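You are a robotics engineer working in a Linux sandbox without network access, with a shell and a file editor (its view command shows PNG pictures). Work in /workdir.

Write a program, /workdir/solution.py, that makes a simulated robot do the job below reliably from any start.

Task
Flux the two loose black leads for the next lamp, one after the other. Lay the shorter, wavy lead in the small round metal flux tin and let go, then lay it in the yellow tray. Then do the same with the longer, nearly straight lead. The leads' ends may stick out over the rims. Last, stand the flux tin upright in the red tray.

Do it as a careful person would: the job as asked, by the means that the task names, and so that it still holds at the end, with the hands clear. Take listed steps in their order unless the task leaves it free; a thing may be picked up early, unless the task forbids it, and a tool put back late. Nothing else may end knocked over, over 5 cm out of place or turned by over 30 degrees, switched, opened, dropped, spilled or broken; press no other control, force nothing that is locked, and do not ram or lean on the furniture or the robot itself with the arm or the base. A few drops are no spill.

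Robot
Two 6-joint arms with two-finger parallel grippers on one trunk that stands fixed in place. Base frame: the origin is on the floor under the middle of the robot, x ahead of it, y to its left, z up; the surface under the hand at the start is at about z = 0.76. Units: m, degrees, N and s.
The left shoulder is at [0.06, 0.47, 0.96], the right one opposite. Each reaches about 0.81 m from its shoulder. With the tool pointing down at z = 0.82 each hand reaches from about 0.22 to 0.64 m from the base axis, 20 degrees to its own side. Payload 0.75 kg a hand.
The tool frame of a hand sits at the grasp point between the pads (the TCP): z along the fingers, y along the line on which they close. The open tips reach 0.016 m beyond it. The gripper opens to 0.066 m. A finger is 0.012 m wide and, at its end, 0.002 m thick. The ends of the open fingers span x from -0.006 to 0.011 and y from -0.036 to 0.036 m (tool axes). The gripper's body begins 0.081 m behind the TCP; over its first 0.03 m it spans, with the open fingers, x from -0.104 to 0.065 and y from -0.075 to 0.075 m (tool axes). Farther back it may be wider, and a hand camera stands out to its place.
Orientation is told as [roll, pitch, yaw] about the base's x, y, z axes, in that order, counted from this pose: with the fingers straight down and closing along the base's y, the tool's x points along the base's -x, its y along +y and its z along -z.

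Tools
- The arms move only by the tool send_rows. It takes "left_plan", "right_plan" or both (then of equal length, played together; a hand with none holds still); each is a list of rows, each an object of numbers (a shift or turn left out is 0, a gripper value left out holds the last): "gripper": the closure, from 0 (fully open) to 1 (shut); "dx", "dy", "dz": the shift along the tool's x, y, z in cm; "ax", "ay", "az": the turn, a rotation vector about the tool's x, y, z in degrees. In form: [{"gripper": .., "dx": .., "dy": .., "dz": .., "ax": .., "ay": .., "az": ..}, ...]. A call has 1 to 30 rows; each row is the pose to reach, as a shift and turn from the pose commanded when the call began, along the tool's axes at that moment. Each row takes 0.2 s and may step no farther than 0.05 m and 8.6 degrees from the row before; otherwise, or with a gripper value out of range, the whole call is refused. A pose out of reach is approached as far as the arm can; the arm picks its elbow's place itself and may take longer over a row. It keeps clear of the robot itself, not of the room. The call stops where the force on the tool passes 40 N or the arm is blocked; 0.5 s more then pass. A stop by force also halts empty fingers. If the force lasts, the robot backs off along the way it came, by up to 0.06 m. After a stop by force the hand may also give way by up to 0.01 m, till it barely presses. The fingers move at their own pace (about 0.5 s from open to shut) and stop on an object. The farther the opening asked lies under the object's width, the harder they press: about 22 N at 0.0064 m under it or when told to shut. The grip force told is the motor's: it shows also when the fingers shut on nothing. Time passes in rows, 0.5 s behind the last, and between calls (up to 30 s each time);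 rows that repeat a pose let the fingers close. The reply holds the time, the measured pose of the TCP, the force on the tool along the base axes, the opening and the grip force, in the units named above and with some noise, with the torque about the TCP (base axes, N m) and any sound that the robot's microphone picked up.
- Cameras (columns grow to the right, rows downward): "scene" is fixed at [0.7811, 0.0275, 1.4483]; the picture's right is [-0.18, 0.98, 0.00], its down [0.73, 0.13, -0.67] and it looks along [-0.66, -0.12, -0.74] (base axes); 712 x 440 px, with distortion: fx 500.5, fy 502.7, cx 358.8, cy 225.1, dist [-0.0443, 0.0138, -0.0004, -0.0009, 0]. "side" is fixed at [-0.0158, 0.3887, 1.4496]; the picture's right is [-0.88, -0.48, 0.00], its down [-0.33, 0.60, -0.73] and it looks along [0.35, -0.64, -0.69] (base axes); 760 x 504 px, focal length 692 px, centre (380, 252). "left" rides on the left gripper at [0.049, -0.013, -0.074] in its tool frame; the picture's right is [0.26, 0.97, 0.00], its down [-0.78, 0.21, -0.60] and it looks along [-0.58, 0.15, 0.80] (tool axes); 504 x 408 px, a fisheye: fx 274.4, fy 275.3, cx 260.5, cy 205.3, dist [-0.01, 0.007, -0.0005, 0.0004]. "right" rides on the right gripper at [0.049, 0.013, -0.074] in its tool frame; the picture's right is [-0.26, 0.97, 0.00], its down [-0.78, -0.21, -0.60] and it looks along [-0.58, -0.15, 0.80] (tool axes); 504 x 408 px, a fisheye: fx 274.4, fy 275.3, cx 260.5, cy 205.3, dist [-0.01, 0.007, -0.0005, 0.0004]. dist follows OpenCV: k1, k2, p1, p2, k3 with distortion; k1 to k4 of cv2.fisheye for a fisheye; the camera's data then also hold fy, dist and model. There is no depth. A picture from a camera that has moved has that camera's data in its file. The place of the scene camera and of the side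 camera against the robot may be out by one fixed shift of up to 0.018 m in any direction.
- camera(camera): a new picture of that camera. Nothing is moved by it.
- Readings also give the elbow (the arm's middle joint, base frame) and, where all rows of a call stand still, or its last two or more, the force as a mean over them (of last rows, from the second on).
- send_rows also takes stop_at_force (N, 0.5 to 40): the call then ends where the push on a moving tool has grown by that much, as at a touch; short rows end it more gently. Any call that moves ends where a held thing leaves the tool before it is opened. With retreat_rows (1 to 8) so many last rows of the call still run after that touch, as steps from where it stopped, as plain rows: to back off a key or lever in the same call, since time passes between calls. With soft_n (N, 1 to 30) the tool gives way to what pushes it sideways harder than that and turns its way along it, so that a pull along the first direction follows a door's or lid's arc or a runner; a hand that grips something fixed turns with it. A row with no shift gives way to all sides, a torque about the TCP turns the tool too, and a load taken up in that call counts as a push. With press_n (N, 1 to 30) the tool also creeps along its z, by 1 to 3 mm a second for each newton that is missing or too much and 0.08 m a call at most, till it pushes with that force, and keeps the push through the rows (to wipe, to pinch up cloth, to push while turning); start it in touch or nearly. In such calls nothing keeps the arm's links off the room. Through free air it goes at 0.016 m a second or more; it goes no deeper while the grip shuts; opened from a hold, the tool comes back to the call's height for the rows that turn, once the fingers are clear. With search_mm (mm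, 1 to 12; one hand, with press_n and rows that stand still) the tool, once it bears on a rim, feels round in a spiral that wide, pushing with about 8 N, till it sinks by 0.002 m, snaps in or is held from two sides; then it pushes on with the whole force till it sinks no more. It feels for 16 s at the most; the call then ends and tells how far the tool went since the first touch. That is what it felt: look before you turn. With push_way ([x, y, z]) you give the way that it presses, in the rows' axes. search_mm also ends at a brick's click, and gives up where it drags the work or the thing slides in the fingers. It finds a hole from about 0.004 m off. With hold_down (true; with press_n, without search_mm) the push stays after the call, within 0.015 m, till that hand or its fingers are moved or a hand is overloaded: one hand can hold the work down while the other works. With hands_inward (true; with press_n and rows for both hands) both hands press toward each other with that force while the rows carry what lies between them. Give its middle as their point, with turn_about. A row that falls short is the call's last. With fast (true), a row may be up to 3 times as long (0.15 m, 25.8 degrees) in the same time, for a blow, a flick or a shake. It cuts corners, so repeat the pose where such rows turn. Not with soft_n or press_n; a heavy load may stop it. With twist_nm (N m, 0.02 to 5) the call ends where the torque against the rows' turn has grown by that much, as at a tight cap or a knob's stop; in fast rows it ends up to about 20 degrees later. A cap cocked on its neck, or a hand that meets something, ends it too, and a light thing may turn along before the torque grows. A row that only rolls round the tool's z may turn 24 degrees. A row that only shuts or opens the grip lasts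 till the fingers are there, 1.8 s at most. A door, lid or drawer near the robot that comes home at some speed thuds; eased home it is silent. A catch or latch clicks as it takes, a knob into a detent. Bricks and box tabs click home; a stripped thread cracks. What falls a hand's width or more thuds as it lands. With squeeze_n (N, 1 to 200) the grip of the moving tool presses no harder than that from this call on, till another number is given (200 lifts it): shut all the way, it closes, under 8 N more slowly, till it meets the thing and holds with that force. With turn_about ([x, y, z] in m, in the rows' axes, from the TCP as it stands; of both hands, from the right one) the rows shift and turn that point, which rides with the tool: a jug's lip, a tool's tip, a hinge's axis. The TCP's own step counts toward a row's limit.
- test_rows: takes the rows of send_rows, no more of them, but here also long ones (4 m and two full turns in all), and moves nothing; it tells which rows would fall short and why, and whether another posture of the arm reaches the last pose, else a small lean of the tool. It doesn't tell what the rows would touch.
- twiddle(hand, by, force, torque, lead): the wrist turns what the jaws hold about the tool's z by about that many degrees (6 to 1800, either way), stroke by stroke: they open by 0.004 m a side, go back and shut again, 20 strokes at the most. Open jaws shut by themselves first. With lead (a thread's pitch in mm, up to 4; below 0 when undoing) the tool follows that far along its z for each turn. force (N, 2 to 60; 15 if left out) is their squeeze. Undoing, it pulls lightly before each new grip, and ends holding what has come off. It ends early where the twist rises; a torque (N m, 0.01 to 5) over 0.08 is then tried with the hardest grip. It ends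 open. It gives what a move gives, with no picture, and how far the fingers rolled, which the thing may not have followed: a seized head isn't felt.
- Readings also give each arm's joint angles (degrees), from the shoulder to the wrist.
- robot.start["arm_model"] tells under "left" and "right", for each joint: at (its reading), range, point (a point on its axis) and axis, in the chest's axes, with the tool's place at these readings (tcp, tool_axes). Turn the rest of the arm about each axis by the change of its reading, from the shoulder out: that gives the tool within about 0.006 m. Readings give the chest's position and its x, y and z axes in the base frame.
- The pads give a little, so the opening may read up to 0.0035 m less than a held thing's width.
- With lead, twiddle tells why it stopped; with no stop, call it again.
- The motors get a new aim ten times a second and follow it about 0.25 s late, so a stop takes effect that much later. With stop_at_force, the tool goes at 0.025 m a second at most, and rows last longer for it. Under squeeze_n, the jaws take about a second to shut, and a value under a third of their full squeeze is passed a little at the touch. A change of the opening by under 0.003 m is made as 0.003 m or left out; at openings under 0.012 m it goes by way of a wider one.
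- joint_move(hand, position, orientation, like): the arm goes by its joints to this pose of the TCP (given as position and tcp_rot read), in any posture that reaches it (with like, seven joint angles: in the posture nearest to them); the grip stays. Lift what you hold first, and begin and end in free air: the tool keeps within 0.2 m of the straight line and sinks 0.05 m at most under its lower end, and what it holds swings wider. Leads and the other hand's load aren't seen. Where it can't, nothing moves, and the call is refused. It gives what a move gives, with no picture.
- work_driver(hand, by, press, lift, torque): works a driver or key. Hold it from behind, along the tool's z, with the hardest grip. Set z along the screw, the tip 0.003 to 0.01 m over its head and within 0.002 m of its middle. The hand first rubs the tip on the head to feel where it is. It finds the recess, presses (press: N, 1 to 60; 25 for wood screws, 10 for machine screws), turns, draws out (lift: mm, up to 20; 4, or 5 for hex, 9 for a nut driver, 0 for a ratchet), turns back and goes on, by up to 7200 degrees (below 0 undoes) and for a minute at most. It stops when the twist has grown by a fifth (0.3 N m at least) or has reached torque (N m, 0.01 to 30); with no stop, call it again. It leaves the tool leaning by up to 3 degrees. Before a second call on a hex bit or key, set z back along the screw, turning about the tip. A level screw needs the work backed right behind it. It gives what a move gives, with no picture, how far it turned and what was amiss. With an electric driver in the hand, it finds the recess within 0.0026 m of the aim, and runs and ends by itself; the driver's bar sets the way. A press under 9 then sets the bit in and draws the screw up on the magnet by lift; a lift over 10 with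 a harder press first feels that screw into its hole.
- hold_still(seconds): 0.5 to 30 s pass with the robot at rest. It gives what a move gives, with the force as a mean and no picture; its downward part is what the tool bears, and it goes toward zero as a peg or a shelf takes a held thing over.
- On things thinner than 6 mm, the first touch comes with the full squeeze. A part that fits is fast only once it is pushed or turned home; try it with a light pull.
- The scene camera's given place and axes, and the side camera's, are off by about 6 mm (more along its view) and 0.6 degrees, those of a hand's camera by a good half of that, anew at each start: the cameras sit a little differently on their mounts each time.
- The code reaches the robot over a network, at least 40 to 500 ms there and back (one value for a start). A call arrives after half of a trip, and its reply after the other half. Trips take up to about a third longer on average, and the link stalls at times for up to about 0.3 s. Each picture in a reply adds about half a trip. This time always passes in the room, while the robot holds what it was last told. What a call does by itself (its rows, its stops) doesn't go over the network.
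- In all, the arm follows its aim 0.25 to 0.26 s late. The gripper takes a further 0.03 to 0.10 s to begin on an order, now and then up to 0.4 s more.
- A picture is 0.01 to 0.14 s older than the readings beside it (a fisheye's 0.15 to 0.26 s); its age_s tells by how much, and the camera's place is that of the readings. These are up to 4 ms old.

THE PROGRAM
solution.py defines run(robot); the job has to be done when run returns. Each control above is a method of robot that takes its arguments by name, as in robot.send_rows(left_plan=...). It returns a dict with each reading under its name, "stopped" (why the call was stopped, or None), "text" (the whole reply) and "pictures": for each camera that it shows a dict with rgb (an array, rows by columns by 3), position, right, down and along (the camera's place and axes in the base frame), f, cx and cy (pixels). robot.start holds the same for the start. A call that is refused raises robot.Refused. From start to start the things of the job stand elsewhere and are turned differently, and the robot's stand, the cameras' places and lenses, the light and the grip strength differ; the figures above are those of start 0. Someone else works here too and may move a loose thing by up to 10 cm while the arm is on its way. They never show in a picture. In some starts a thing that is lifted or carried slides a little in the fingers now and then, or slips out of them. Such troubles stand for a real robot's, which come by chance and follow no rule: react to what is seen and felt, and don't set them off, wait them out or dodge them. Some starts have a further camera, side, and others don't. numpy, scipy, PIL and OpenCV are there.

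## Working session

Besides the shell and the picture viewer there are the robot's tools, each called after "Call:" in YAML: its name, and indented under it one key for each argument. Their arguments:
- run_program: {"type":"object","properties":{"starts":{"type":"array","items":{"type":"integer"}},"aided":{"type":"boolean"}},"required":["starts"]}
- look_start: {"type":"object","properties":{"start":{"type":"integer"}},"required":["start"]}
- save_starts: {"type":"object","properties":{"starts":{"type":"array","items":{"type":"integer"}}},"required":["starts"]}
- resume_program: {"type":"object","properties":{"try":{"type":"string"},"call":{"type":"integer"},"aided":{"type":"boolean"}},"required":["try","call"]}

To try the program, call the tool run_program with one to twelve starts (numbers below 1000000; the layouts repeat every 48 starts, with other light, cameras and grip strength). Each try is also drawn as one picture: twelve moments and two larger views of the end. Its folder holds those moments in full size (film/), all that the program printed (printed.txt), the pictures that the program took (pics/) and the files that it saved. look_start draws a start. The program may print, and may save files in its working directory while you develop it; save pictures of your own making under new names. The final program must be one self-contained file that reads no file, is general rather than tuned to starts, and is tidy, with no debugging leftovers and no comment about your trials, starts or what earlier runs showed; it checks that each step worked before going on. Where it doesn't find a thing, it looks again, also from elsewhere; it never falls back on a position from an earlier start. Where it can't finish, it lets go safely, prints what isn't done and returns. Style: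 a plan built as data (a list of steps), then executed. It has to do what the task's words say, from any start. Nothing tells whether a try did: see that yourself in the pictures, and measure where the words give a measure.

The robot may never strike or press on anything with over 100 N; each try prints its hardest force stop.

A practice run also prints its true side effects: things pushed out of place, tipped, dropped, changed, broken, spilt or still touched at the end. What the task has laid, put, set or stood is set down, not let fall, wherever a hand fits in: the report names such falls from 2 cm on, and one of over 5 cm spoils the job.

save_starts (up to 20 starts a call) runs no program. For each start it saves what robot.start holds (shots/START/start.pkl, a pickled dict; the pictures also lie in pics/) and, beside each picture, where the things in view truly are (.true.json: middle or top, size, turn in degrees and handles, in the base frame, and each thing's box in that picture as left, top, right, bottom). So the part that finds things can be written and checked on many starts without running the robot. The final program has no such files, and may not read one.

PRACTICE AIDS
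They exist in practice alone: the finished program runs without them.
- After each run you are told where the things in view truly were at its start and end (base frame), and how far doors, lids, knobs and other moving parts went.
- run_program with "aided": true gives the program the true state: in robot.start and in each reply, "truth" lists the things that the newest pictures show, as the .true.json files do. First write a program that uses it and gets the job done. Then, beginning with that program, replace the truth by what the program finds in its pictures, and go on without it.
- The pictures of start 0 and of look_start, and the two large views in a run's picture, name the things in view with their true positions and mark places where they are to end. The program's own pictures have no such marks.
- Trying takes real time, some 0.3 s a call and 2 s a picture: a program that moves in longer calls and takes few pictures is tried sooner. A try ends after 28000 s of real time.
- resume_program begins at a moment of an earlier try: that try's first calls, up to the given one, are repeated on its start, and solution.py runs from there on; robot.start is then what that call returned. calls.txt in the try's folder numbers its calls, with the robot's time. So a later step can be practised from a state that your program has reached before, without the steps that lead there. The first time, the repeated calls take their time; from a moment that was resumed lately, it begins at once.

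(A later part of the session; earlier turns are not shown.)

```bash
cd /workdir/dev && grep -n "thud" -B12 -A12 ../runs/019_start57/log.txt | cut -c1-250; echo; grep -n "FAILED" -B10 -A3 ../runs/019_start58/log.txt | cut -c1-250
```

```text
80-[113 227.6] STEP the straight lead into the flux tin
81-[114 236.9]    move r n=28 err [-0.3  2.8  3. ] at (350,-235,852.9) rpy[ 0. -1. 46.] q[ 39.  26. 102.   0.  52.  -7.]
82-[116 239.1]    move r n=3 err [-3.7 -2.5 -3.6] at (378,-271,846.3) rpy[ 1.  0. 46.] q[ 32.  27. 101.   1.  52. -14.]
83-[117 239.1]   v20 examine straight lead q1.00 s1.00 (372,-246,762.8) rpy[   0.   -1. -134.] d[-9. -7. -0.] 0.4s TRUE [ 366. -245.  762.] yaw 59.0 tilt 0 z [0.759, 0.765]
84-[117 239.1]  take right cost 21.1 (372,-252,777.0) rpy[ 0.  0. 45.] open 0.022 grounded True anchor [ 9.  4. -3.]
85-[119 246.5]   v21 follow straight lead q0.88 s1.00 (371,-245,762.7) rpy[   0.   -2. -135.] d[-1.  1. -0.] 0.1s TRUE [ 366. -245.  762.] yaw 59.0 tilt 0 z [0.759, 0.765]
86-[120 248.8]    grip 0.022 -> 0.0219 push 4.0 z 815.1
87-[131 261.8]    sink 22 touch=True tipz=759.2 787.2/7 784.6/7 782.7/7 780.5/6 778.8/6 776.5/6 776.2/10 776.1/17 776.1/12 776.2/7
88-[132 263.5]    grip 0.01 -> 0.0094 push 7.2 z 776.3
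89-[135 267.0]    sink 6 touch=True tipz=759.2 776.3/7 776.2/8 776.2/14 776.2/8
90-[136 268.8]    grip 0.0 -> 0.003 push 6.7 z 776.2
91-[137 270.7]    move r n=4 err [-3.1 -1.2 -1.3] at (367,-252,847.3) rpy[ 0.  1. 44.] q[ 35.  28. 100.   0.  53.  -9.]
92:[138 273.6]    REPLY stopped in row 8 (right hand): the held thing left the tool; the commanded pose is now the measured one {'heard': 'thud', 'stopped in row 8 (right hand)': 'the held thing left the tool; the commanded pose is now the measured o
93-[138 273.6]  FAILED the right arm was stopped: stopped in row 8 (right hand): the held thing left the tool; the commanded pose is now the measured one
94-[138 273.6]    thin 0.0
95-[138 273.6]  FAILED the straight lead isn't in the fingers
96-[139 276.2]    move r n=7 err [-0.   2.9  2.6] at (317,-58,872.6) rpy[-0. -1. 75.] q[ 58.  42.  70.   0.  67. -17.]
97-[140 276.2]    rise 3.0
98-[140 276.2]   v22 examine flux tin q0.99 s1.00 (325,-50,783.0) rpy[-0. -0.  0.] d[-0. -0.  0.] 0.1s TRUE [325. -53. 771.] yaw -41.0 tilt 0 z [0.76, 0.783]
99-[141 280.0]    move r n=7 err [ 0.6 -1.4  2.7] at (387,42,865.6) rpy[ -6. -19.  76.] q[ 57.  55.  51.   0.  54. -18.]
100-[142 280.0]   v23 examine yellow tray q0.97 s0.97 (407,91,788.0) rpy[ 0.  0. 70.] d[0. 0. 0.] 0.2s TRUE [404.  84. 774.] yaw -109.0 tilt 0 z [0.76, 0.788]
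101-[144 284.3]   v24 examine red tray q0.96 s0.92 (461,-76,788.0) rpy[ 0.  0. 90.] d[ 0. -0.  0.] 0.2s TRUE [460. -80. 774.] yaw -90.0 tilt 0 z [0.76, 0.788]
102-[148 290.6]   v25 examine straight lead q0.88 s1.00 (358,-176,762.2) rpy[125.   2.  62.] d[ 12. -40. -76.] 0.5s TRUE [ 348. -182.  762.] yaw 77.0 tilt 0 z [0.759, 0.765]
103-[152 296.5]   v26 examine straight lead q1.00 s1.00 (354,-180,762.7) rpy[  -0.   -2. -118.] d[-4. -4.  0.] 0.5s TRUE [ 348. -182.  762.] yaw 77.0 tilt 0 z [0.759, 0.765]
104-[152 296.5]  take right cost 21.0 (356,-186,777.0) rpy[ 0.  0. 61.] open 0.022 grounded True anchor [ 9.  4. -3.]

53-[ 89 173.3]   v13 examine straight lead q1.00 s1.00 (402,-163,763.2) rpy[  0.  -2. -66.] d[-5. -6.  0.] 0.4s TRUE [ 402. -155.  762.] yaw 127.0 tilt 0 z [0.759, 0.765]
54-[ 94 191.3]   v14 examine straight lead q0.88 s1.00 (409,-154,762.4) rpy[ -0.   2. -63.] d[ 7.  9. -1.] 0.4s TRUE [ 402. -155.  762.] yaw 127.0 tilt 0 z [0.759, 0.765]
55-[ 94 191.3]  take right cost 21.8 (413,-153,777.0) rpy[  0.   0. -63.] open 0.022 grounded True anchor [-3.  4. -2.]
56-[ 96 197.7]   v15 follow straight lead q0.88 s0.97 (407,-153,762.4) rpy[ -0.   2. -64.] d[-2.  0.  0.] 0.1s TRUE [ 402. -155.  762.] yaw 127.0 tilt 0 z [0.759, 0.765]
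57-[ 97 199.9]    grip 0.022 -> 0.0224 push 3.0 z 814.7
58-[108 212.2]    sink 23 touch=True tipz=757.8 787.6/5 785.2/5 783.6/4 781.6/6 780.3/5 778.1/6 775.9/5 774.8/9 774.8/11 774.8/9
59-[109 213.9]    grip 0.01 -> 0.0099 push 6.5 z 774.9
60-[112 217.1]    sink 6 touch=True tipz=757.8 774.9/6 774.9/10 774.8/12 774.8/8
61-[113 218.8]    grip 0.0 -> 0.0026 push 8.4 z 774.8
62-[114 221.0]    REPLY stopped in row 6 (right hand): the held thing left the tool; the commanded pose is now the measured one {'stopped in row 6 (right hand)': 'the held thing left the tool; the commanded pose is now the measured one'}
63:[114 221.0]  FAILED the right arm was stopped: stopped in row 6 (right hand): the held thing left the tool; the commanded pose is now the measured one
64-[114 221.0]    thin 0.0
65:[114 221.0]  FAILED the straight lead isn't in the fingers
66-[116 223.7]    rise 2.4
67-[116 223.7]   v16 examine flux tin q0.99 s1.00 (386,-9,783.0) rpy[-0. -0. -0.] d[-0.  0.  0.] 0.1s TRUE [386. -15. 771.] yaw -173.0 tilt 0 z [0.76, 0.783]
68-[118 228.1]   v17 examine yellow tray q0.93 s1.00 (462,99,788.0) rpy[  0.   0. 176.] d[0. 0. 0.] 0.3s TRUE [461.  91. 774.] yaw -6.0 tilt 0 z [0.76, 0.788]
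```

Call:
run_program:
  starts: [65,66,67,68,69,70,71,72,73,74,75,77]
  aided: true

```text
start 65: the program ran to its end; ended at 354 s after 202 calls; force stops 0; side effects: none; picture: runs/020_start65/film.png
truly, at the start (base frame, m): threaded housing wire middle [0.264, 0.1, 0.765], turned 70.0 degrees; flux tin middle [0.288, -0.039, 0.771], turned -51.0 degrees; yellow parts tray middle [0.456, 0.081, 0.774], turned -28.0 degrees; connector lead middle [0.338, -0.219, 0.762], turned 53.0 degrees; red scrap tray middle [0.51, -0.08, 0.774], turned -90.0 degrees; board offcut middle [0.331, 0.213, 0.761], turned -124.0 degrees; board offcut middle [0.322, 0.231, 0.761], turned -96.0 degrees; insulation scrap middle [0.342, 0.262, 0.761], turned -122.0 degrees; board offcut middle [0.299, 0.249, 0.761], turned 173.0 degrees; insulation scrap middle [0.302, 0.277, 0.761], turned -144.0 degrees; long-nose pliers handle middle [0.49, 0.235, 0.766], turned to 0.0 degrees (shut 14.0, open 0.0); wire stripper middle [0.412, 0.312, 0.764], turned -88.0 degrees; bag of black screws middle [0.474, 0.285, 0.773]; wire stripper handle middle [0.347, 0.311, 0.765], turned to -0.0 degrees (shut 38.0, open 0.0); long-nose pliers middle [0.524, 0.227, 0.766], turned -90.0 degrees; board offcut middle [0.323, 0.327, 0.761], turned -176.0 degrees
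truly, at the end (base frame, m): threaded housing wire middle [0.45, 0.079, 0.769], turned 126.0 degrees; flux tin middle [0.508, -0.077, 0.775], turned -101.0 degrees; yellow parts tray middle [0.453, 0.084, 0.774], turned -27.0 degrees; connector lead middle [0.481, 0.068, 0.778], turned 167.0 degrees; red scrap tray middle [0.512, -0.078, 0.774], turned -90.0 degrees; board offcut middle [0.323, 0.327, 0.761], turned -176.0 degrees; wire stripper handle middle [0.347, 0.311, 0.765], turned to -0.0 degrees (shut 38.0, open 0.0); led strip middle [0.311, 0.439, 0.764], turned -88.0 degrees; led strip middle [0.302, 0.44, 0.763], turned 94.0 degrees; led strip middle [0.328, 0.452, 0.766], turned -90.0 degrees; board offcut middle [0.299, 0.249, 0.761], turned 173.0 degrees; led strip middle [0.293, 0.47, 0.761], turned -90.0 degrees; board offcut middle [0.322, 0.231, 0.761], turned -96.0 degrees; wire stripper middle [0.412, 0.312, 0.764], turned -88.0 degrees; led strip middle [0.328, 0.478, 0.762], turned -91.0 degrees; led strip middle [0.337, 0.483, 0.766], turned -90.0 degrees
truly, parts that move: long-nose pliers handle turns from 14 (shut) to 0 (open) degrees: 0 at the start, 0 to 0 on the way, 0 at the end; wire stripper handle turns from 38 (shut) to 0 (open) degrees: -0 at the start, -0 to -0 on the way, -0 at the end; solder reel turns from 0 (shut) to 360 (open) degrees: -0 at the start, -0 to -0 on the way, -0 at the end; tester switch turns from -11 (shut) to 11 (open) degrees: -11 at the start, -11 to -11 on the way, -11 at the end; fan switch turns from -11 (shut) to 11 (open) degrees: -11 at the start, -11 to -11 on the way, -11 at the end; fan rotor turns from 0 (shut) to 360 (open) degrees: 0.1 at the start, 0.1 to 0.1 on the way, 0.1 at the end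; tester clamp arm turns from 0 (shut) to 105 (open) degrees: 105 at the start, 105 to 105 on the way, 105 at the end
All done.
calls 202 pics 41 t 354.3 real 454

start 66: the program ran to its end; ended at 420 s after 214 calls; force stops 0; side effects: none; picture: runs/020_start66/film.png
truly, at the start (base frame, m): threaded housing wire middle [0.223, -0.004, 0.765], turned 93.0 degrees; flux tin middle [0.29, -0.013, 0.771], turned -107.0 degrees; yellow parts tray middle [0.463, 0.107, 0.774], turned 170.0 degrees; connector lead middle [0.356, -0.239, 0.762], turned -154.0 degrees; red scrap tray middle [0.46, -0.08, 0.774], turned -90.0 degrees; board offcut middle [0.281, 0.213, 0.761], turned -124.0 degrees; board offcut middle [0.272, 0.231, 0.761], turned -96.0 degrees; insulation scrap middle [0.292, 0.262, 0.761], turned -122.0 degrees; board offcut middle [0.249, 0.249, 0.761], turned 173.0 degrees; long-nose pliers handle middle [0.44, 0.235, 0.766], turned to 0.0 degrees (shut 14.0, open 0.0); long-nose pliers middle [0.474, 0.227, 0.766], turned -90.0 degrees; insulation scrap middle [0.252, 0.277, 0.761], turned -144.0 degrees; bag of black screws middle [0.424, 0.285, 0.773]; wire stripper middle [0.362, 0.312, 0.764], turned -88.0 degrees; wire stripper handle middle [0.297, 0.311, 0.765], turned to -0.0 degrees (shut 38.0, open 0.0); board offcut middle [0.273, 0.327, 0.761], turned -176.0 degrees
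truly, at the end (base frame, m): threaded housing wire middle [0.466, 0.11, 0.769], turned 26.0 degrees; flux tin middle [0.463, -0.079, 0.775], turned -152.0 degrees; yellow parts tray middle [0.463, 0.107, 0.774], turned 170.0 degrees; connector lead middle [0.477, 0.114, 0.784], turned -139.0 degrees; red scrap tray middle [0.461, -0.078, 0.774], turned -90.0 degrees; wire stripper handle middle [0.297, 0.311, 0.765], turned to -0.0 degrees (shut 38.0, open 0.0); insulation scrap middle [0.308, 0.346, 0.761], turned -39.0 degrees; insulation scrap middle [0.282, 0.338, 0.761], turned -83.0 degrees; board offcut middle [0.273, 0.327, 0.761], turned -176.0 degrees; wire stripper middle [0.362, 0.312, 0.764], turned -88.0 degrees; soldering iron middle [0.426, 0.55, 0.861], turned 52.0 degrees; insulation scrap middle [0.292, 0.262, 0.761], turned -122.0 degrees; led strip middle [0.262, 0.439, 0.764], turned -88.0 degrees; led strip middle [0.278, 0.452, 0.766], turned -90.0 degrees; led strip middle [0.252, 0.44, 0.763], turned 94.0 degrees; led strip middle [0.319, 0.469, 0.765], turned 106.0 degrees
truly, parts that move: long-nose pliers handle turns from 14 (shut) to 0 (open) degrees: 0 at the start, 0 to 0 on the way, 0 at the end; wire stripper handle turns from 38 (shut) to 0 (open) degrees: -0 at the start, -0 to -0 on the way, -0 at the end; fan rotor turns from 0 (shut) to 360 (open) degrees: 0.1 at the start, 0.1 to 0.1 on the way, 0.1 at the end; fan switch turns from -11 (shut) to 11 (open) degrees: -11 at the start, -11 to -11 on the way, -11 at the end; solder reel turns from 0 (shut) to 360 (open) degrees: -0 at the start, -0 to -0 on the way, -0 at the end; tester switch turns from -11 (shut) to 11 (open) degrees: -11 at the start, -11 to -11 on the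 way, -11 at the end; tester clamp arm turns from 0 (shut) to 105 (open) degrees: 105 at the start, 105 to 105 on the way, 105 at the end
All done.
calls 214 pics 44 t 420.3 real 572

start 67: the program ran to its end; ended at 382 s after 207 calls; force stops 0; side effects: none; picture: runs/020_start67/film.png
truly, at the start (base frame, m): threaded housing wire middle [0.275, 0.056, 0.765], turned -116.0 degrees; flux tin middle [0.285, -0.084, 0.771], turned -39.0 degrees; yellow parts tray middle [0.515, 0.053, 0.774], turned 6.0 degrees; connector lead middle [0.321, -0.183, 0.762], turned 34.0 degrees; red scrap tray middle [0.51, -0.13, 0.774], turned -90.0 degrees; board offcut middle [0.331, 0.163, 0.761], turned -124.0 degrees; board offcut middle [0.322, 0.181, 0.761], turned -96.0 degrees; board offcut middle [0.299, 0.199, 0.761], turned 173.0 degrees; insulation scrap middle [0.342, 0.212, 0.761], turned -122.0 degrees; insulation scrap middle [0.302, 0.227, 0.761], turned -144.0 degrees; long-nose pliers middle [0.524, 0.177, 0.766], turned -90.0 degrees; long-nose pliers handle middle [0.49, 0.185, 0.766], turned to 0.0 degrees (shut 14.0, open 0.0); wire stripper handle middle [0.347, 0.261, 0.765], turned to -0.0 degrees (shut 38.0, open 0.0); wire stripper middle [0.412, 0.262, 0.764], turned -88.0 degrees; bag of black screws middle [0.474, 0.235, 0.773]; insulation scrap middle [0.295, 0.27, 0.761], turned -178.0 degrees
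truly, at the end (base frame, m): threaded housing wire middle [0.498, 0.06, 0.78], turned -31.0 degrees; flux tin middle [0.507, -0.131, 0.775], turned -86.0 degrees; yellow parts tray middle [0.515, 0.053, 0.774], turned 6.0 degrees; connector lead middle [0.518, 0.056, 0.79], turned 50.0 degrees; red scrap tray middle [0.512, -0.129, 0.774], turned -90.0 degrees; led strip middle [0.312, 0.389, 0.764], turned -88.0 degrees; led strip middle [0.302, 0.39, 0.763], turned 94.0 degrees; led strip middle [0.328, 0.402, 0.766], turned -90.0 degrees; soldering iron middle [0.476, 0.5, 0.861], turned 52.0 degrees; led strip middle [0.293, 0.42, 0.761], turned -90.0 degrees; led strip middle [0.337, 0.433, 0.766], turned -90.0 degrees; led strip middle [0.328, 0.428, 0.762], turned -91.0 degrees; led strip middle [0.368, 0.419, 0.765], turned 106.0 degrees; board offcut middle [0.323, 0.277, 0.761], turned -176.0 degrees; led strip middle [0.353, 0.428, 0.763], turned 89.0 degrees; wire stripper handle middle [0.347, 0.261, 0.765], turned to -0.0 degrees (shut 38.0, open 0.0)
truly, parts that move: long-nose pliers handle turns from 14 (shut) to 0 (open) degrees: 0 at the start, 0 to 0 on the way, 0 at the end; wire stripper handle turns from 38 (shut) to 0 (open) degrees: -0 at the start, -0 to -0 on the way, -0 at the end; solder reel turns from 0 (shut) to 360 (open) degrees: -0 at the start, -0 to -0 on the way, -0 at the end; tester switch turns from -11 (shut) to 11 (open) degrees: -11 at the start, -11 to -11 on the way, -11 at the end; fan switch turns from -11 (shut) to 11 (open) degrees: -11 at the start, -11 to -11 on the way, -11 at the end; fan rotor turns from 0 (shut) to 360 (open) degrees: 0.1 at the start, 0.1 to 0.1 on the way, 0.1 at the end; tester clamp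 arm turns from 0 (shut) to 105 (open) degrees: 105 at the start, 105 to 105 on the way, 105 at the end
All done.
calls 207 pics 44 t 382.2 real 544

start 68: the program ran to its end; ended at 383 s after 209 calls; force stops 0; side effects: none; picture: runs/020_start68/film.png
truly, at the start (base frame, m): threaded housing wire middle [0.325, 0.122, 0.765], turned 81.0 degrees; flux tin middle [0.297, -0.03, 0.771], turned -132.0 degrees; yellow parts tray middle [0.436, 0.085, 0.774], turned -94.0 degrees; connector lead middle [0.364, -0.237, 0.762], turned 175.0 degrees; red scrap tray middle [0.46, -0.08, 0.774], turned -90.0 degrees; tester switch middle [0.542, -0.26, 0.786], turned to -11.0 degrees (shut -11.0, open 11.0); board offcut middle [0.281, 0.213, 0.761], turned -124.0 degrees; tester clamp arm middle [0.674, -0.2, 0.876], turned to 105.0 degrees (shut 0.0, open 105.0); board offcut middle [0.272, 0.231, 0.761], turned -96.0 degrees; fan switch middle [0.454, -0.42, 0.776], turned to -11.0 degrees (shut -11.0, open 11.0); board offcut middle [0.249, 0.249, 0.761], turned 173.0 degrees; fan rotor middle [0.5, -0.46, 0.844], turned to 0.1 degrees (shut 0.0, open 360.0); fume extractor fan middle [0.5, -0.46, 0.837], turned -90.0 degrees; solder reel middle [0.63, -0.03, 0.808], turned to -0.0 degrees (shut 0.0, open 360.0); long-nose pliers middle [0.474, 0.227, 0.766], turned -90.0 degrees; long-nose pliers handle middle [0.44, 0.235, 0.766], turned to 0.0 degrees (shut 14.0, open 0.0)
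truly, at the end (base frame, m): threaded housing wire middle [0.429, 0.085, 0.769], turned 65.0 degrees; flux tin middle [0.46, -0.074, 0.775], turned -154.0 degrees; yellow parts tray middle [0.436, 0.085, 0.774], turned -94.0 degrees; connector lead middle [0.424, 0.06, 0.779], turned -106.0 degrees; red scrap tray middle [0.461, -0.078, 0.774], turned -90.0 degrees; wire stripper handle middle [0.297, 0.311, 0.765], turned to -0.0 degrees (shut 38.0, open 0.0); board offcut middle [0.273, 0.327, 0.761], turned -176.0 degrees; wire stripper middle [0.362, 0.312, 0.764], turned -88.0 degrees; soldering iron middle [0.426, 0.55, 0.861], turned 52.0 degrees; led strip middle [0.262, 0.439, 0.764], turned -88.0 degrees; led strip middle [0.278, 0.452, 0.766], turned -90.0 degrees; led strip middle [0.252, 0.44, 0.763], turned 94.0 degrees; led strip middle [0.319, 0.469, 0.765], turned 106.0 degrees; board offcut middle [0.249, 0.249, 0.761], turned 173.0 degrees; led strip middle [0.303, 0.478, 0.763], turned 89.0 degrees; led strip middle [0.287, 0.483, 0.766], turned -90.0 degrees
truly, parts that move: tester switch turns from -11 (shut) to 11 (open) degrees: -11 at the start, -11 to -11 on the way, -11 at the end; tester clamp arm turns from 0 (shut) to 105 (open) degrees: 105 at the start, 105 to 105 on the way, 105 at the end; fan switch turns from -11 (shut) to 11 (open) degrees: -11 at the start, -11 to -11 on the way, -11 at the end; fan rotor turns from 0 (shut) to 360 (open) degrees: 0.1 at the start, 0.1 to 0.1 on the way, 0.1 at the end; solder reel turns from 0 (shut) to 360 (open) degrees: -0 at the start, -0 to -0 on the way, -0 at the end; long-nose pliers handle turns from 14 (shut) to 0 (open) degrees: 0 at the start, 0 to 0 on the way, 0 at the end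; wire stripper handle turns from 38 (shut) to 0 (open) degrees: -0 at the start, -0 to -0 on the way, -0 at the end
All done.
calls 209 pics 42 t 382.4 real 501

start 69: the program ran to its end; ended at 316 s after 184 calls; force stops 0; side effects: none; picture: runs/020_start69/film.png
truly, at the start (base frame, m): threaded housing wire middle [0.328, 0.054, 0.765], turned 79.0 degrees; flux tin middle [0.327, -0.109, 0.771], turned 6.0 degrees; yellow parts tray middle [0.446, 0.046, 0.774], turned -24.0 degrees; connector lead middle [0.303, -0.281, 0.762], turned 133.0 degrees; red scrap tray middle [0.51, -0.13, 0.774], turned -90.0 degrees; board offcut middle [0.331, 0.163, 0.761], turned -124.0 degrees; board offcut middle [0.322, 0.181, 0.761], turned -96.0 degrees; board offcut middle [0.299, 0.199, 0.761], turned 173.0 degrees; insulation scrap middle [0.342, 0.212, 0.761], turned -122.0 degrees; long-nose pliers middle [0.524, 0.177, 0.766], turned -90.0 degrees; long-nose pliers handle middle [0.49, 0.185, 0.766], turned to 0.0 degrees (shut 14.0, open 0.0); wire stripper handle middle [0.347, 0.261, 0.765], turned to -0.0 degrees (shut 38.0, open 0.0); wire stripper middle [0.412, 0.262, 0.764], turned -88.0 degrees; bag of black screws middle [0.474, 0.235, 0.773]; board offcut middle [0.323, 0.277, 0.761], turned -176.0 degrees; tester switch middle [0.592, -0.31, 0.786], turned to -11.0 degrees (shut -11.0, open 11.0)
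truly, at the end (base frame, m): threaded housing wire middle [0.455, 0.032, 0.778], turned 116.0 degrees; flux tin middle [0.51, -0.126, 0.775], turned 12.0 degrees; yellow parts tray middle [0.443, 0.041, 0.774], turned -25.0 degrees; connector lead middle [0.454, 0.016, 0.786], turned 151.0 degrees; red scrap tray middle [0.513, -0.127, 0.774], turned -90.0 degrees; led strip middle [0.311, 0.389, 0.764], turned -88.0 degrees; led strip middle [0.302, 0.39, 0.763], turned 94.0 degrees; led strip middle [0.328, 0.402, 0.766], turned -90.0 degrees; soldering iron middle [0.476, 0.5, 0.861], turned 52.0 degrees; led strip middle [0.293, 0.42, 0.761], turned -90.0 degrees; led strip middle [0.337, 0.433, 0.766], turned -90.0 degrees; led strip middle [0.328, 0.428, 0.762], turned -91.0 degrees; led strip middle [0.368, 0.419, 0.765], turned 106.0 degrees; led strip middle [0.353, 0.429, 0.763], turned 89.0 degrees; board offcut middle [0.323, 0.277, 0.761], turned -176.0 degrees; wire stripper handle middle [0.347, 0.261, 0.765], turned to -0.0 degrees (shut 38.0, open 0.0)
truly, parts that move: long-nose pliers handle turns from 14 (shut) to 0 (open) degrees: 0 at the start, 0 to 0 on the way, 0 at the end; wire stripper handle turns from 38 (shut) to 0 (open) degrees: -0 at the start, -0 to -0 on the way, -0 at the end; tester switch turns from -11 (shut) to 11 (open) degrees: -11 at the start, -11 to -11 on the way, -11 at the end; solder reel turns from 0 (shut) to 360 (open) degrees: -0 at the start, -0 to -0 on the way, -0 at the end; tester clamp arm turns from 0 (shut) to 105 (open) degrees: 105 at the start, 105 to 105 on the way, 105 at the end
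All done.
calls 184 pics 35 t 315.4 real 418

start 70: the program ran to its end; ended at 428 s after 228 calls; force stops 1, the hardest at 40 N; side effects: none; picture: runs/020_start70/film.png
truly, at the start (base frame, m): threaded housing wire middle [0.369, 0.071, 0.765], turned -54.0 degrees; flux tin middle [0.321, -0.061, 0.771], turned 12.0 degrees; yellow parts tray middle [0.494, 0.034, 0.774], turned 102.0 degrees; connector lead middle [0.31, -0.303, 0.762], turned 178.0 degrees; red scrap tray middle [0.51, -0.26, 0.774], turned 180.0 degrees; board offcut middle [0.331, 0.163, 0.761], turned -124.0 degrees; board offcut middle [0.322, 0.181, 0.761], turned -96.0 degrees; tester switch middle [0.592, -0.31, 0.786], turned to -11.0 degrees (shut -11.0, open 11.0); board offcut middle [0.299, 0.199, 0.761], turned 173.0 degrees; wire stripper handle middle [0.347, 0.261, 0.765], turned to -0.0 degrees (shut 38.0, open 0.0); fan switch middle [0.504, -0.47, 0.776], turned to -11.0 degrees (shut -11.0, open 11.0); board offcut middle [0.323, 0.277, 0.761], turned -176.0 degrees; fan rotor middle [0.55, -0.51, 0.844], turned to 0.1 degrees (shut 0.0, open 360.0); tester clamp arm middle [0.724, -0.25, 0.876], turned to 105.0 degrees (shut 0.0, open 105.0); wire stripper middle [0.412, 0.262, 0.764], turned -88.0 degrees; long-nose pliers handle middle [0.49, 0.185, 0.766], turned to 0.0 degrees (shut 14.0, open 0.0)
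truly, at the end (base frame, m): threaded housing wire middle [0.491, 0.035, 0.769], turned -45.0 degrees; flux tin middle [0.471, -0.242, 0.775], turned 47.0 degrees; yellow parts tray middle [0.489, 0.035, 0.774], turned 104.0 degrees; connector lead middle [0.495, 0.055, 0.784], turned -93.0 degrees; red scrap tray middle [0.505, -0.254, 0.774], turned 179.0 degrees; led strip middle [0.312, 0.389, 0.764], turned -88.0 degrees; led strip middle [0.302, 0.39, 0.763], turned 94.0 degrees; led strip middle [0.328, 0.402, 0.766], turned -90.0 degrees; soldering iron middle [0.476, 0.5, 0.861], turned 52.0 degrees; led strip middle [0.293, 0.42, 0.761], turned -90.0 degrees; led strip middle [0.337, 0.433, 0.766], turned -90.0 degrees; led strip middle [0.328, 0.428, 0.762], turned -91.0 degrees; board offcut middle [0.323, 0.277, 0.761], turned -176.0 degrees; led strip middle [0.368, 0.419, 0.765], turned 106.0 degrees; led strip middle [0.353, 0.428, 0.763], turned 89.0 degrees; wire stripper handle middle [0.347, 0.261, 0.765], turned to -0.0 degrees (shut 38.0, open 0.0)
truly, parts that move: tester switch turns from -11 (shut) to 11 (open) degrees: -11 at the start, -11 to -10.4 on the way, -10.4 at the end; wire stripper handle turns from 38 (shut) to 0 (open) degrees: -0 at the start, -0 to -0 on the way, -0 at the end; fan switch turns from -11 (shut) to 11 (open) degrees: -11 at the start, -11 to -11 on the way, -11 at the end; fan rotor turns from 0 (shut) to 360 (open) degrees: 0.1 at the start, 0.1 to 0.1 on the way, 0.1 at the end; tester clamp arm turns from 0 (shut) to 105 (open) degrees: 105 at the start, 105 to 105 on the way, 105 at the end; long-nose pliers handle turns from 14 (shut) to 0 (open) degrees: 0 at the start, 0 to 0 on the way, 0 at the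 end; solder reel turns from 0 (shut) to 360 (open) degrees: -0 at the start, -0 to -0 on the way, -0 at the end
Taking the flux tin into the red tray: the right arm was stopped: stopped in row 22 (right hand): the force on the tool passed its limit at 40 N (the readings are from after the stop); the commanded pose is now the measured one.
Taking the flux tin into the red tray: the flux tin isn't in the fingers.
All done.
calls 228 pics 49 t 427.6 real 534

start 71: the program ran to its end; ended at 327 s after 191 calls; force stops 0; side effects: none; picture: runs/020_start71/film.png
truly, at the start (base frame, m): threaded housing wire middle [0.302, 0.011, 0.765], turned 97.0 degrees; flux tin middle [0.314, -0.201, 0.771], turned 171.0 degrees; yellow parts tray middle [0.4, 0.043, 0.774], turned -174.0 degrees; connector lead middle [0.249, -0.201, 0.762], turned 110.0 degrees; red scrap tray middle [0.443, -0.097, 0.774], turned -7.0 degrees; board offcut middle [0.281, 0.163, 0.761], turned -124.0 degrees; board offcut middle [0.272, 0.181, 0.761], turned -96.0 degrees; long-nose pliers middle [0.474, 0.177, 0.766], turned -90.0 degrees; long-nose pliers handle middle [0.44, 0.185, 0.766], turned to 0.0 degrees (shut 14.0, open 0.0); insulation scrap middle [0.292, 0.212, 0.761], turned -122.0 degrees; board offcut middle [0.249, 0.199, 0.761], turned 173.0 degrees; bag of black screws middle [0.424, 0.235, 0.773]; wire stripper middle [0.362, 0.262, 0.764], turned -88.0 degrees; insulation scrap middle [0.252, 0.227, 0.761], turned -144.0 degrees; wire stripper handle middle [0.297, 0.261, 0.765], turned to -0.0 degrees (shut 38.0, open 0.0); board offcut middle [0.273, 0.277, 0.761], turned -176.0 degrees
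truly, at the end (base frame, m): threaded housing wire middle [0.399, 0.052, 0.781], turned 46.0 degrees; flux tin middle [0.441, -0.092, 0.775], turned 161.0 degrees; yellow parts tray middle [0.398, 0.041, 0.774], turned -174.0 degrees; connector lead middle [0.379, 0.049, 0.783], turned 166.0 degrees; red scrap tray middle [0.446, -0.094, 0.774], turned -8.0 degrees; soldering iron middle [0.426, 0.5, 0.861], turned 52.0 degrees; led strip middle [0.278, 0.402, 0.766], turned -90.0 degrees; led strip middle [0.262, 0.389, 0.764], turned -88.0 degrees; led strip middle [0.252, 0.39, 0.763], turned 94.0 degrees; led strip middle [0.318, 0.419, 0.765], turned 106.0 degrees; led strip middle [0.287, 0.433, 0.766], turned -90.0 degrees; led strip middle [0.303, 0.428, 0.763], turned 89.0 degrees; led strip middle [0.278, 0.428, 0.762], turned -91.0 degrees; board offcut middle [0.273, 0.277, 0.761], turned -176.0 degrees; wire stripper handle middle [0.297, 0.261, 0.765], turned to -0.0 degrees (shut 38.0, open 0.0); led strip middle [0.316, 0.431, 0.761], turned -90.0 degrees
truly, parts that move: long-nose pliers handle turns from 14 (shut) to 0 (open) degrees: 0 at the start, 0 to 0 on the way, 0 at the end; wire stripper handle turns from 38 (shut) to 0 (open) degrees: -0 at the start, -0 to -0 on the way, -0 at the end; solder reel turns from 0 (shut) to 360 (open) degrees: -0 at the start, -0 to -0 on the way, -0 at the end; tester switch turns from -11 (shut) to 11 (open) degrees: -11 at the start, -11 to -11 on the way, -11 at the end
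All done.
calls 191 pics 37 t 327.1 real 419

start 72: the program ran to its end; ended at 375 s after 213 calls; force stops 0; side effects: none; picture: runs/020_start72/film.png
truly, at the start (base frame, m): threaded housing wire middle [0.298, 0.095, 0.763], turned -167.0 degrees; flux tin middle [0.324, -0.037, 0.771], turned 162.0 degrees; yellow parts tray middle [0.464, 0.089, 0.774], turned -79.0 degrees; connector lead middle [0.292, -0.287, 0.762], turned 139.0 degrees; red scrap tray middle [0.489, -0.148, 0.774], turned 109.0 degrees; board offcut middle [0.331, 0.213, 0.761], turned -124.0 degrees; long-nose pliers middle [0.524, 0.227, 0.766], turned -90.0 degrees; board offcut middle [0.322, 0.231, 0.761], turned -96.0 degrees; long-nose pliers handle middle [0.49, 0.235, 0.766], turned to 0.0 degrees (shut 14.0, open 0.0); insulation scrap middle [0.342, 0.262, 0.761], turned -122.0 degrees; board offcut middle [0.299, 0.249, 0.761], turned 173.0 degrees; bag of black screws middle [0.474, 0.285, 0.773]; wire stripper middle [0.412, 0.312, 0.764], turned -88.0 degrees; insulation scrap middle [0.302, 0.277, 0.761], turned -144.0 degrees; wire stripper handle middle [0.347, 0.311, 0.765], turned to -0.0 degrees (shut 38.0, open 0.0); board offcut middle [0.323, 0.327, 0.761], turned -176.0 degrees
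truly, at the end (base frame, m): threaded housing wire middle [0.471, 0.095, 0.773], turned -108.0 degrees; flux tin middle [0.488, -0.144, 0.775], turned 176.0 degrees; yellow parts tray middle [0.464, 0.089, 0.774], turned -79.0 degrees; connector lead middle [0.487, 0.057, 0.778], turned 138.0 degrees; red scrap tray middle [0.49, -0.148, 0.774], turned 109.0 degrees; board offcut middle [0.323, 0.327, 0.761], turned -176.0 degrees; wire stripper handle middle [0.347, 0.311, 0.765], turned to -0.0 degrees (shut 38.0, open 0.0); led strip middle [0.312, 0.439, 0.764], turned -88.0 degrees; led strip middle [0.302, 0.44, 0.763], turned 94.0 degrees; led strip middle [0.328, 0.452, 0.766], turned -90.0 degrees; led strip middle [0.293, 0.47, 0.761], turned -90.0 degrees; board offcut middle [0.322, 0.231, 0.761], turned -96.0 degrees; wire stripper middle [0.412, 0.312, 0.764], turned -88.0 degrees; led strip middle [0.337, 0.483, 0.766], turned -90.0 degrees; led strip middle [0.369, 0.469, 0.765], turned 106.0 degrees; led strip middle [0.353, 0.478, 0.763], turned 89.0 degrees
truly, parts that move: long-nose pliers handle turns from 14 (shut) to 0 (open) degrees: 0 at the start, 0 to 0 on the way, 0 at the end; wire stripper handle turns from 38 (shut) to 0 (open) degrees: -0 at the start, -0 to -0 on the way, -0 at the end; tester switch turns from -11 (shut) to 11 (open) degrees: -11 at the start, -11 to -11 on the way, -11 at the end; solder reel turns from 0 (shut) to 360 (open) degrees: -0 at the start, -0 to -0 on the way, -0 at the end; fan switch turns from -11 (shut) to 11 (open) degrees: -11 at the start, -11 to -11 on the way, -11 at the end; fan rotor turns from 0 (shut) to 360 (open) degrees: 0.1 at the start, 0.1 to 0.1 on the way, 0.1 at the end; tester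 clamp arm turns from 0 (shut) to 105 (open) degrees: 105 at the start, 105 to 105 on the way, 105 at the end
All done.
calls 213 pics 44 t 374.9 real 442

start 73: the program ran to its end; ended at 314 s after 185 calls; force stops 0; side effects: none; picture: runs/020_start73/film.png
truly, at the start (base frame, m): threaded housing wire middle [0.316, 0.087, 0.765], turned -31.0 degrees; flux tin middle [0.292, -0.178, 0.771], turned -92.0 degrees; yellow parts tray middle [0.496, 0.047, 0.774], turned 8.0 degrees; connector lead middle [0.379, -0.272, 0.762], turned 33.0 degrees; red scrap tray middle [0.444, -0.138, 0.774], turned 35.0 degrees; board offcut middle [0.331, 0.163, 0.761], turned -124.0 degrees; board offcut middle [0.322, 0.181, 0.761], turned -96.0 degrees; tester switch middle [0.592, -0.31, 0.786], turned to -11.0 degrees (shut -11.0, open 11.0); board offcut middle [0.299, 0.199, 0.761], turned 173.0 degrees; fan rotor middle [0.55, -0.51, 0.844], turned to 0.1 degrees (shut 0.0, open 360.0); fan switch middle [0.504, -0.47, 0.776], turned to -11.0 degrees (shut -11.0, open 11.0); fume extractor fan middle [0.55, -0.51, 0.837], turned -90.0 degrees; tester clamp arm middle [0.724, -0.25, 0.876], turned to 105.0 degrees (shut 0.0, open 105.0); wire stripper handle middle [0.347, 0.261, 0.765], turned to -0.0 degrees (shut 38.0, open 0.0); long-nose pliers middle [0.524, 0.177, 0.766], turned -90.0 degrees; board offcut middle [0.323, 0.277, 0.761], turned -176.0 degrees
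truly, at the end (base frame, m): threaded housing wire middle [0.462, 0.046, 0.787], turned 20.0 degrees; flux tin middle [0.499, -0.095, 0.775], turned -110.0 degrees; yellow parts tray middle [0.491, 0.044, 0.774], turned 8.0 degrees; connector lead middle [0.477, 0.055, 0.782], turned -10.0 degrees; red scrap tray middle [0.501, -0.1, 0.774], turned 35.0 degrees; led strip middle [0.312, 0.389, 0.764], turned -88.0 degrees; led strip middle [0.302, 0.39, 0.763], turned 94.0 degrees; led strip middle [0.328, 0.402, 0.766], turned -90.0 degrees; soldering iron middle [0.476, 0.5, 0.861], turned 52.0 degrees; led strip middle [0.293, 0.42, 0.761], turned -90.0 degrees; led strip middle [0.337, 0.433, 0.766], turned -90.0 degrees; led strip middle [0.328, 0.428, 0.762], turned -91.0 degrees; led strip middle [0.368, 0.419, 0.765], turned 106.0 degrees; led strip middle [0.353, 0.428, 0.763], turned 89.0 degrees; board offcut middle [0.323, 0.277, 0.761], turned -176.0 degrees; led strip middle [0.366, 0.431, 0.761], turned -90.0 degrees
truly, parts that move: tester switch turns from -11 (shut) to 11 (open) degrees: -11 at the start, -11 to -11 on the way, -11 at the end; fan rotor turns from 0 (shut) to 360 (open) degrees: 0.1 at the start, 0.1 to 0.1 on the way, 0.1 at the end; fan switch turns from -11 (shut) to 11 (open) degrees: -11 at the start, -11 to -11 on the way, -11 at the end; tester clamp arm turns from 0 (shut) to 105 (open) degrees: 105 at the start, 105 to 105 on the way, 105 at the end; wire stripper handle turns from 38 (shut) to 0 (open) degrees: -0 at the start, -0 to -0 on the way, -0 at the end; long-nose pliers handle turns from 14 (shut) to 0 (open) degrees: 0 at the start, 0 to 0 on the way, 0 at the end; solder reel turns from 0 (shut) to 360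 (open) degrees: -0 at the start, -0 to -0 on the way, -0 at the end
All done.
calls 185 pics 36 t 313.6 real 394

start 74: the program ran to its end; ended at 401 s after 207 calls; force stops 0; side effects: none; picture: runs/020_start74/film.png
truly, at the start (base frame, m): threaded housing wire middle [0.351, 0.145, 0.765], turned 122.0 degrees; flux tin middle [0.262, -0.03, 0.771], turned 114.0 degrees; yellow parts tray middle [0.442, 0.093, 0.774], turned -89.0 degrees; connector lead middle [0.231, -0.201, 0.762], turned 125.0 degrees; red scrap tray middle [0.46, -0.08, 0.774], turned -90.0 degrees; board offcut middle [0.281, 0.213, 0.761], turned -124.0 degrees; board offcut middle [0.272, 0.231, 0.761], turned -96.0 degrees; long-nose pliers middle [0.474, 0.227, 0.766], turned -90.0 degrees; long-nose pliers handle middle [0.44, 0.235, 0.766], turned to 0.0 degrees (shut 14.0, open 0.0); insulation scrap middle [0.292, 0.262, 0.761], turned -122.0 degrees; board offcut middle [0.249, 0.249, 0.761], turned 173.0 degrees; bag of black screws middle [0.424, 0.285, 0.773]; insulation scrap middle [0.252, 0.277, 0.761], turned -144.0 degrees; wire stripper middle [0.362, 0.312, 0.764], turned -88.0 degrees; wire stripper handle middle [0.297, 0.311, 0.765], turned to -0.0 degrees (shut 38.0, open 0.0); board offcut middle [0.273, 0.327, 0.761], turned -176.0 degrees
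truly, at the end (base frame, m): threaded housing wire middle [0.448, 0.108, 0.779], turned 74.0 degrees; flux tin middle [0.462, -0.079, 0.775], turned 61.0 degrees; yellow parts tray middle [0.442, 0.092, 0.774], turned -89.0 degrees; connector lead middle [0.435, 0.111, 0.783], turned 129.0 degrees; red scrap tray middle [0.462, -0.078, 0.774], turned -90.0 degrees; wire stripper handle middle [0.297, 0.311, 0.765], turned to -0.0 degrees (shut 38.0, open 0.0); board offcut middle [0.273, 0.327, 0.761], turned -176.0 degrees; soldering iron middle [0.426, 0.55, 0.861], turned 52.0 degrees; wire stripper middle [0.362, 0.312, 0.764], turned -88.0 degrees; led strip middle [0.261, 0.439, 0.764], turned -88.0 degrees; led strip middle [0.278, 0.452, 0.766], turned -90.0 degrees; led strip middle [0.252, 0.44, 0.763], turned 94.0 degrees; led strip middle [0.318, 0.469, 0.765], turned 106.0 degrees; board offcut middle [0.249, 0.249, 0.761], turned 173.0 degrees; led strip middle [0.287, 0.483, 0.766], turned -90.0 degrees; led strip middle [0.303, 0.479, 0.763], turned 89.0 degrees
truly, parts that move: long-nose pliers handle turns from 14 (shut) to 0 (open) degrees: 0 at the start, 0 to 0 on the way, 0 at the end; wire stripper handle turns from 38 (shut) to 0 (open) degrees: -0 at the start, -0 to -0 on the way, -0 at the end; solder reel turns from 0 (shut) to 360 (open) degrees: -0 at the start, -0 to -0 on the way, -0 at the end; tester switch turns from -11 (shut) to 11 (open) degrees: -11 at the start, -11 to -11 on the way, -11 at the end; fan rotor turns from 0 (shut) to 360 (open) degrees: 0.1 at the start, 0.1 to 0.1 on the way, 0.1 at the end; fan switch turns from -11 (shut) to 11 (open) degrees: -11 at the start, -11 to -11 on the way, -11 at the end;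 tester clamp arm turns from 0 (shut) to 105 (open) degrees: 105 at the start, 105 to 105 on the way, 105 at the end
All done.
calls 207 pics 42 t 401.1 real 547

start 75: the program ran to its end; ended at 359 s after 193 calls; force stops 0; side effects: none; picture: runs/020_start75/film.png
truly, at the start (base frame, m): threaded housing wire middle [0.307, 0.1, 0.764], turned -175.0 degrees; flux tin middle [0.318, -0.024, 0.771], turned -36.0 degrees; yellow parts tray middle [0.487, 0.085, 0.774], turned -152.0 degrees; connector lead middle [0.414, -0.264, 0.762], turned -96.0 degrees; red scrap tray middle [0.51, -0.08, 0.774], turned -90.0 degrees; board offcut middle [0.331, 0.213, 0.761], turned -124.0 degrees; board offcut middle [0.322, 0.231, 0.761], turned -96.0 degrees; board offcut middle [0.299, 0.249, 0.761], turned 173.0 degrees; insulation scrap middle [0.342, 0.262, 0.761], turned -122.0 degrees; insulation scrap middle [0.302, 0.277, 0.761], turned -144.0 degrees; wire stripper handle middle [0.347, 0.311, 0.765], turned to -0.0 degrees (shut 38.0, open 0.0); long-nose pliers middle [0.524, 0.227, 0.766], turned -90.0 degrees; long-nose pliers handle middle [0.49, 0.235, 0.766], turned to 0.0 degrees (shut 14.0, open 0.0); wire stripper middle [0.412, 0.312, 0.764], turned -88.0 degrees; bag of black screws middle [0.474, 0.285, 0.773]; board offcut middle [0.323, 0.327, 0.761], turned -176.0 degrees
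truly, at the end (base frame, m): threaded housing wire middle [0.484, 0.078, 0.781], turned -107.0 degrees; flux tin middle [0.514, -0.074, 0.775], turned -97.0 degrees; yellow parts tray middle [0.487, 0.085, 0.774], turned -152.0 degrees; connector lead middle [0.489, 0.113, 0.778], turned -102.0 degrees; red scrap tray middle [0.511, -0.077, 0.774], turned -90.0 degrees; board offcut middle [0.323, 0.327, 0.761], turned -176.0 degrees; wire stripper handle middle [0.347, 0.311, 0.765], turned to -0.0 degrees (shut 38.0, open 0.0); led strip middle [0.312, 0.439, 0.764], turned -88.0 degrees; led strip middle [0.302, 0.44, 0.763], turned 94.0 degrees; led strip middle [0.328, 0.452, 0.766], turned -90.0 degrees; insulation scrap middle [0.342, 0.262, 0.761], turned -122.0 degrees; board offcut middle [0.299, 0.249, 0.761], turned 173.0 degrees; led strip middle [0.293, 0.47, 0.761], turned -90.0 degrees; board offcut middle [0.322, 0.231, 0.761], turned -96.0 degrees; wire stripper middle [0.412, 0.312, 0.764], turned -88.0 degrees; led strip middle [0.369, 0.469, 0.765], turned 106.0 degrees
truly, parts that move: wire stripper handle turns from 38 (shut) to 0 (open) degrees: -0 at the start, -0 to -0 on the way, -0 at the end; long-nose pliers handle turns from 14 (shut) to 0 (open) degrees: 0 at the start, 0 to 0 on the way, 0 at the end; fan switch turns from -11 (shut) to 11 (open) degrees: -11 at the start, -11 to -11 on the way, -11 at the end; fan rotor turns from 0 (shut) to 360 (open) degrees: 0.1 at the start, 0.1 to 0.1 on the way, 0.1 at the end; solder reel turns from 0 (shut) to 360 (open) degrees: -0 at the start, -0 to -0 on the way, -0 at the end; tester switch turns from -11 (shut) to 11 (open) degrees: -11 at the start, -11 to -11 on the way, -11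 at the end; tester clamp arm turns from 0 (shut) to 105 (open) degrees: 105 at the start, 105 to 105 on the way, 105 at the end
All done.
calls 193 pics 38 t 358.6 real 452

start 77: the program ran to its end; ended at 377 s after 198 calls; force stops 0; side effects: none; picture: runs/020_start77/film.png
truly, at the start (base frame, m): threaded housing wire middle [0.213, 0.06, 0.765], turned 68.0 degrees; flux tin middle [0.312, -0.064, 0.771], turned 165.0 degrees; yellow parts tray middle [0.375, 0.075, 0.774], turned -159.0 degrees; connector lead middle [0.295, -0.256, 0.762], turned 167.0 degrees; red scrap tray middle [0.46, -0.08, 0.774], turned -90.0 degrees; tester switch middle [0.542, -0.26, 0.786], turned to -11.0 degrees (shut -11.0, open 11.0); fan rotor middle [0.5, -0.46, 0.844], turned to 0.1 degrees (shut 0.0, open 360.0); fan switch middle [0.454, -0.42, 0.776], turned to -11.0 degrees (shut -11.0, open 11.0); fume extractor fan middle [0.5, -0.46, 0.837], turned -90.0 degrees; tester clamp arm middle [0.674, -0.2, 0.876], turned to 105.0 degrees (shut 0.0, open 105.0); board offcut middle [0.281, 0.213, 0.761], turned -124.0 degrees; board offcut middle [0.272, 0.231, 0.761], turned -96.0 degrees; board offcut middle [0.249, 0.249, 0.761], turned 173.0 degrees; long-nose pliers middle [0.474, 0.227, 0.766], turned -90.0 degrees; long-nose pliers handle middle [0.44, 0.235, 0.766], turned to 0.0 degrees (shut 14.0, open 0.0); wire stripper handle middle [0.297, 0.311, 0.765], turned to -0.0 degrees (shut 38.0, open 0.0)
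truly, at the end (base frame, m): threaded housing wire middle [0.363, 0.067, 0.782], turned 174.0 degrees; flux tin middle [0.468, -0.077, 0.775], turned 132.0 degrees; yellow parts tray middle [0.376, 0.074, 0.774], turned -159.0 degrees; connector lead middle [0.357, 0.077, 0.779], turned -176.0 degrees; red scrap tray middle [0.462, -0.077, 0.774], turned -90.0 degrees; wire stripper handle middle [0.297, 0.311, 0.765], turned to -0.0 degrees (shut 38.0, open 0.0); board offcut middle [0.273, 0.327, 0.761], turned -176.0 degrees; soldering iron middle [0.426, 0.55, 0.861], turned 52.0 degrees; wire stripper middle [0.362, 0.312, 0.764], turned -88.0 degrees; led strip middle [0.261, 0.439, 0.764], turned -88.0 degrees; led strip middle [0.278, 0.452, 0.766], turned -90.0 degrees; led strip middle [0.252, 0.44, 0.763], turned 94.0 degrees; led strip middle [0.318, 0.469, 0.765], turned 106.0 degrees; board offcut middle [0.249, 0.249, 0.761], turned 173.0 degrees; led strip middle [0.303, 0.479, 0.763], turned 89.0 degrees; led strip middle [0.287, 0.483, 0.766], turned -90.0 degrees
truly, parts that move: tester switch turns from -11 (shut) to 11 (open) degrees: -11 at the start, -11 to -11 on the way, -11 at the end; fan rotor turns from 0 (shut) to 360 (open) degrees: 0.1 at the start, 0.1 to 0.1 on the way, 0.1 at the end; fan switch turns from -11 (shut) to 11 (open) degrees: -11 at the start, -11 to -11 on the way, -11 at the end; tester clamp arm turns from 0 (shut) to 105 (open) degrees: 105 at the start, 105 to 105 on the way, 105 at the end; long-nose pliers handle turns from 14 (shut) to 0 (open) degrees: 0 at the start, 0 to 0 on the way, 0 at the end; wire stripper handle turns from 38 (shut) to 0 (open) degrees: -0 at the start, -0 to -0 on the way, -0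 at the end; solder reel turns from 0 (shut) to 360 (open) degrees: -0 at the start, -0 to -0 on the way, -0 at the end
All done.
calls 198 pics 40 t 377.1 real 523
```

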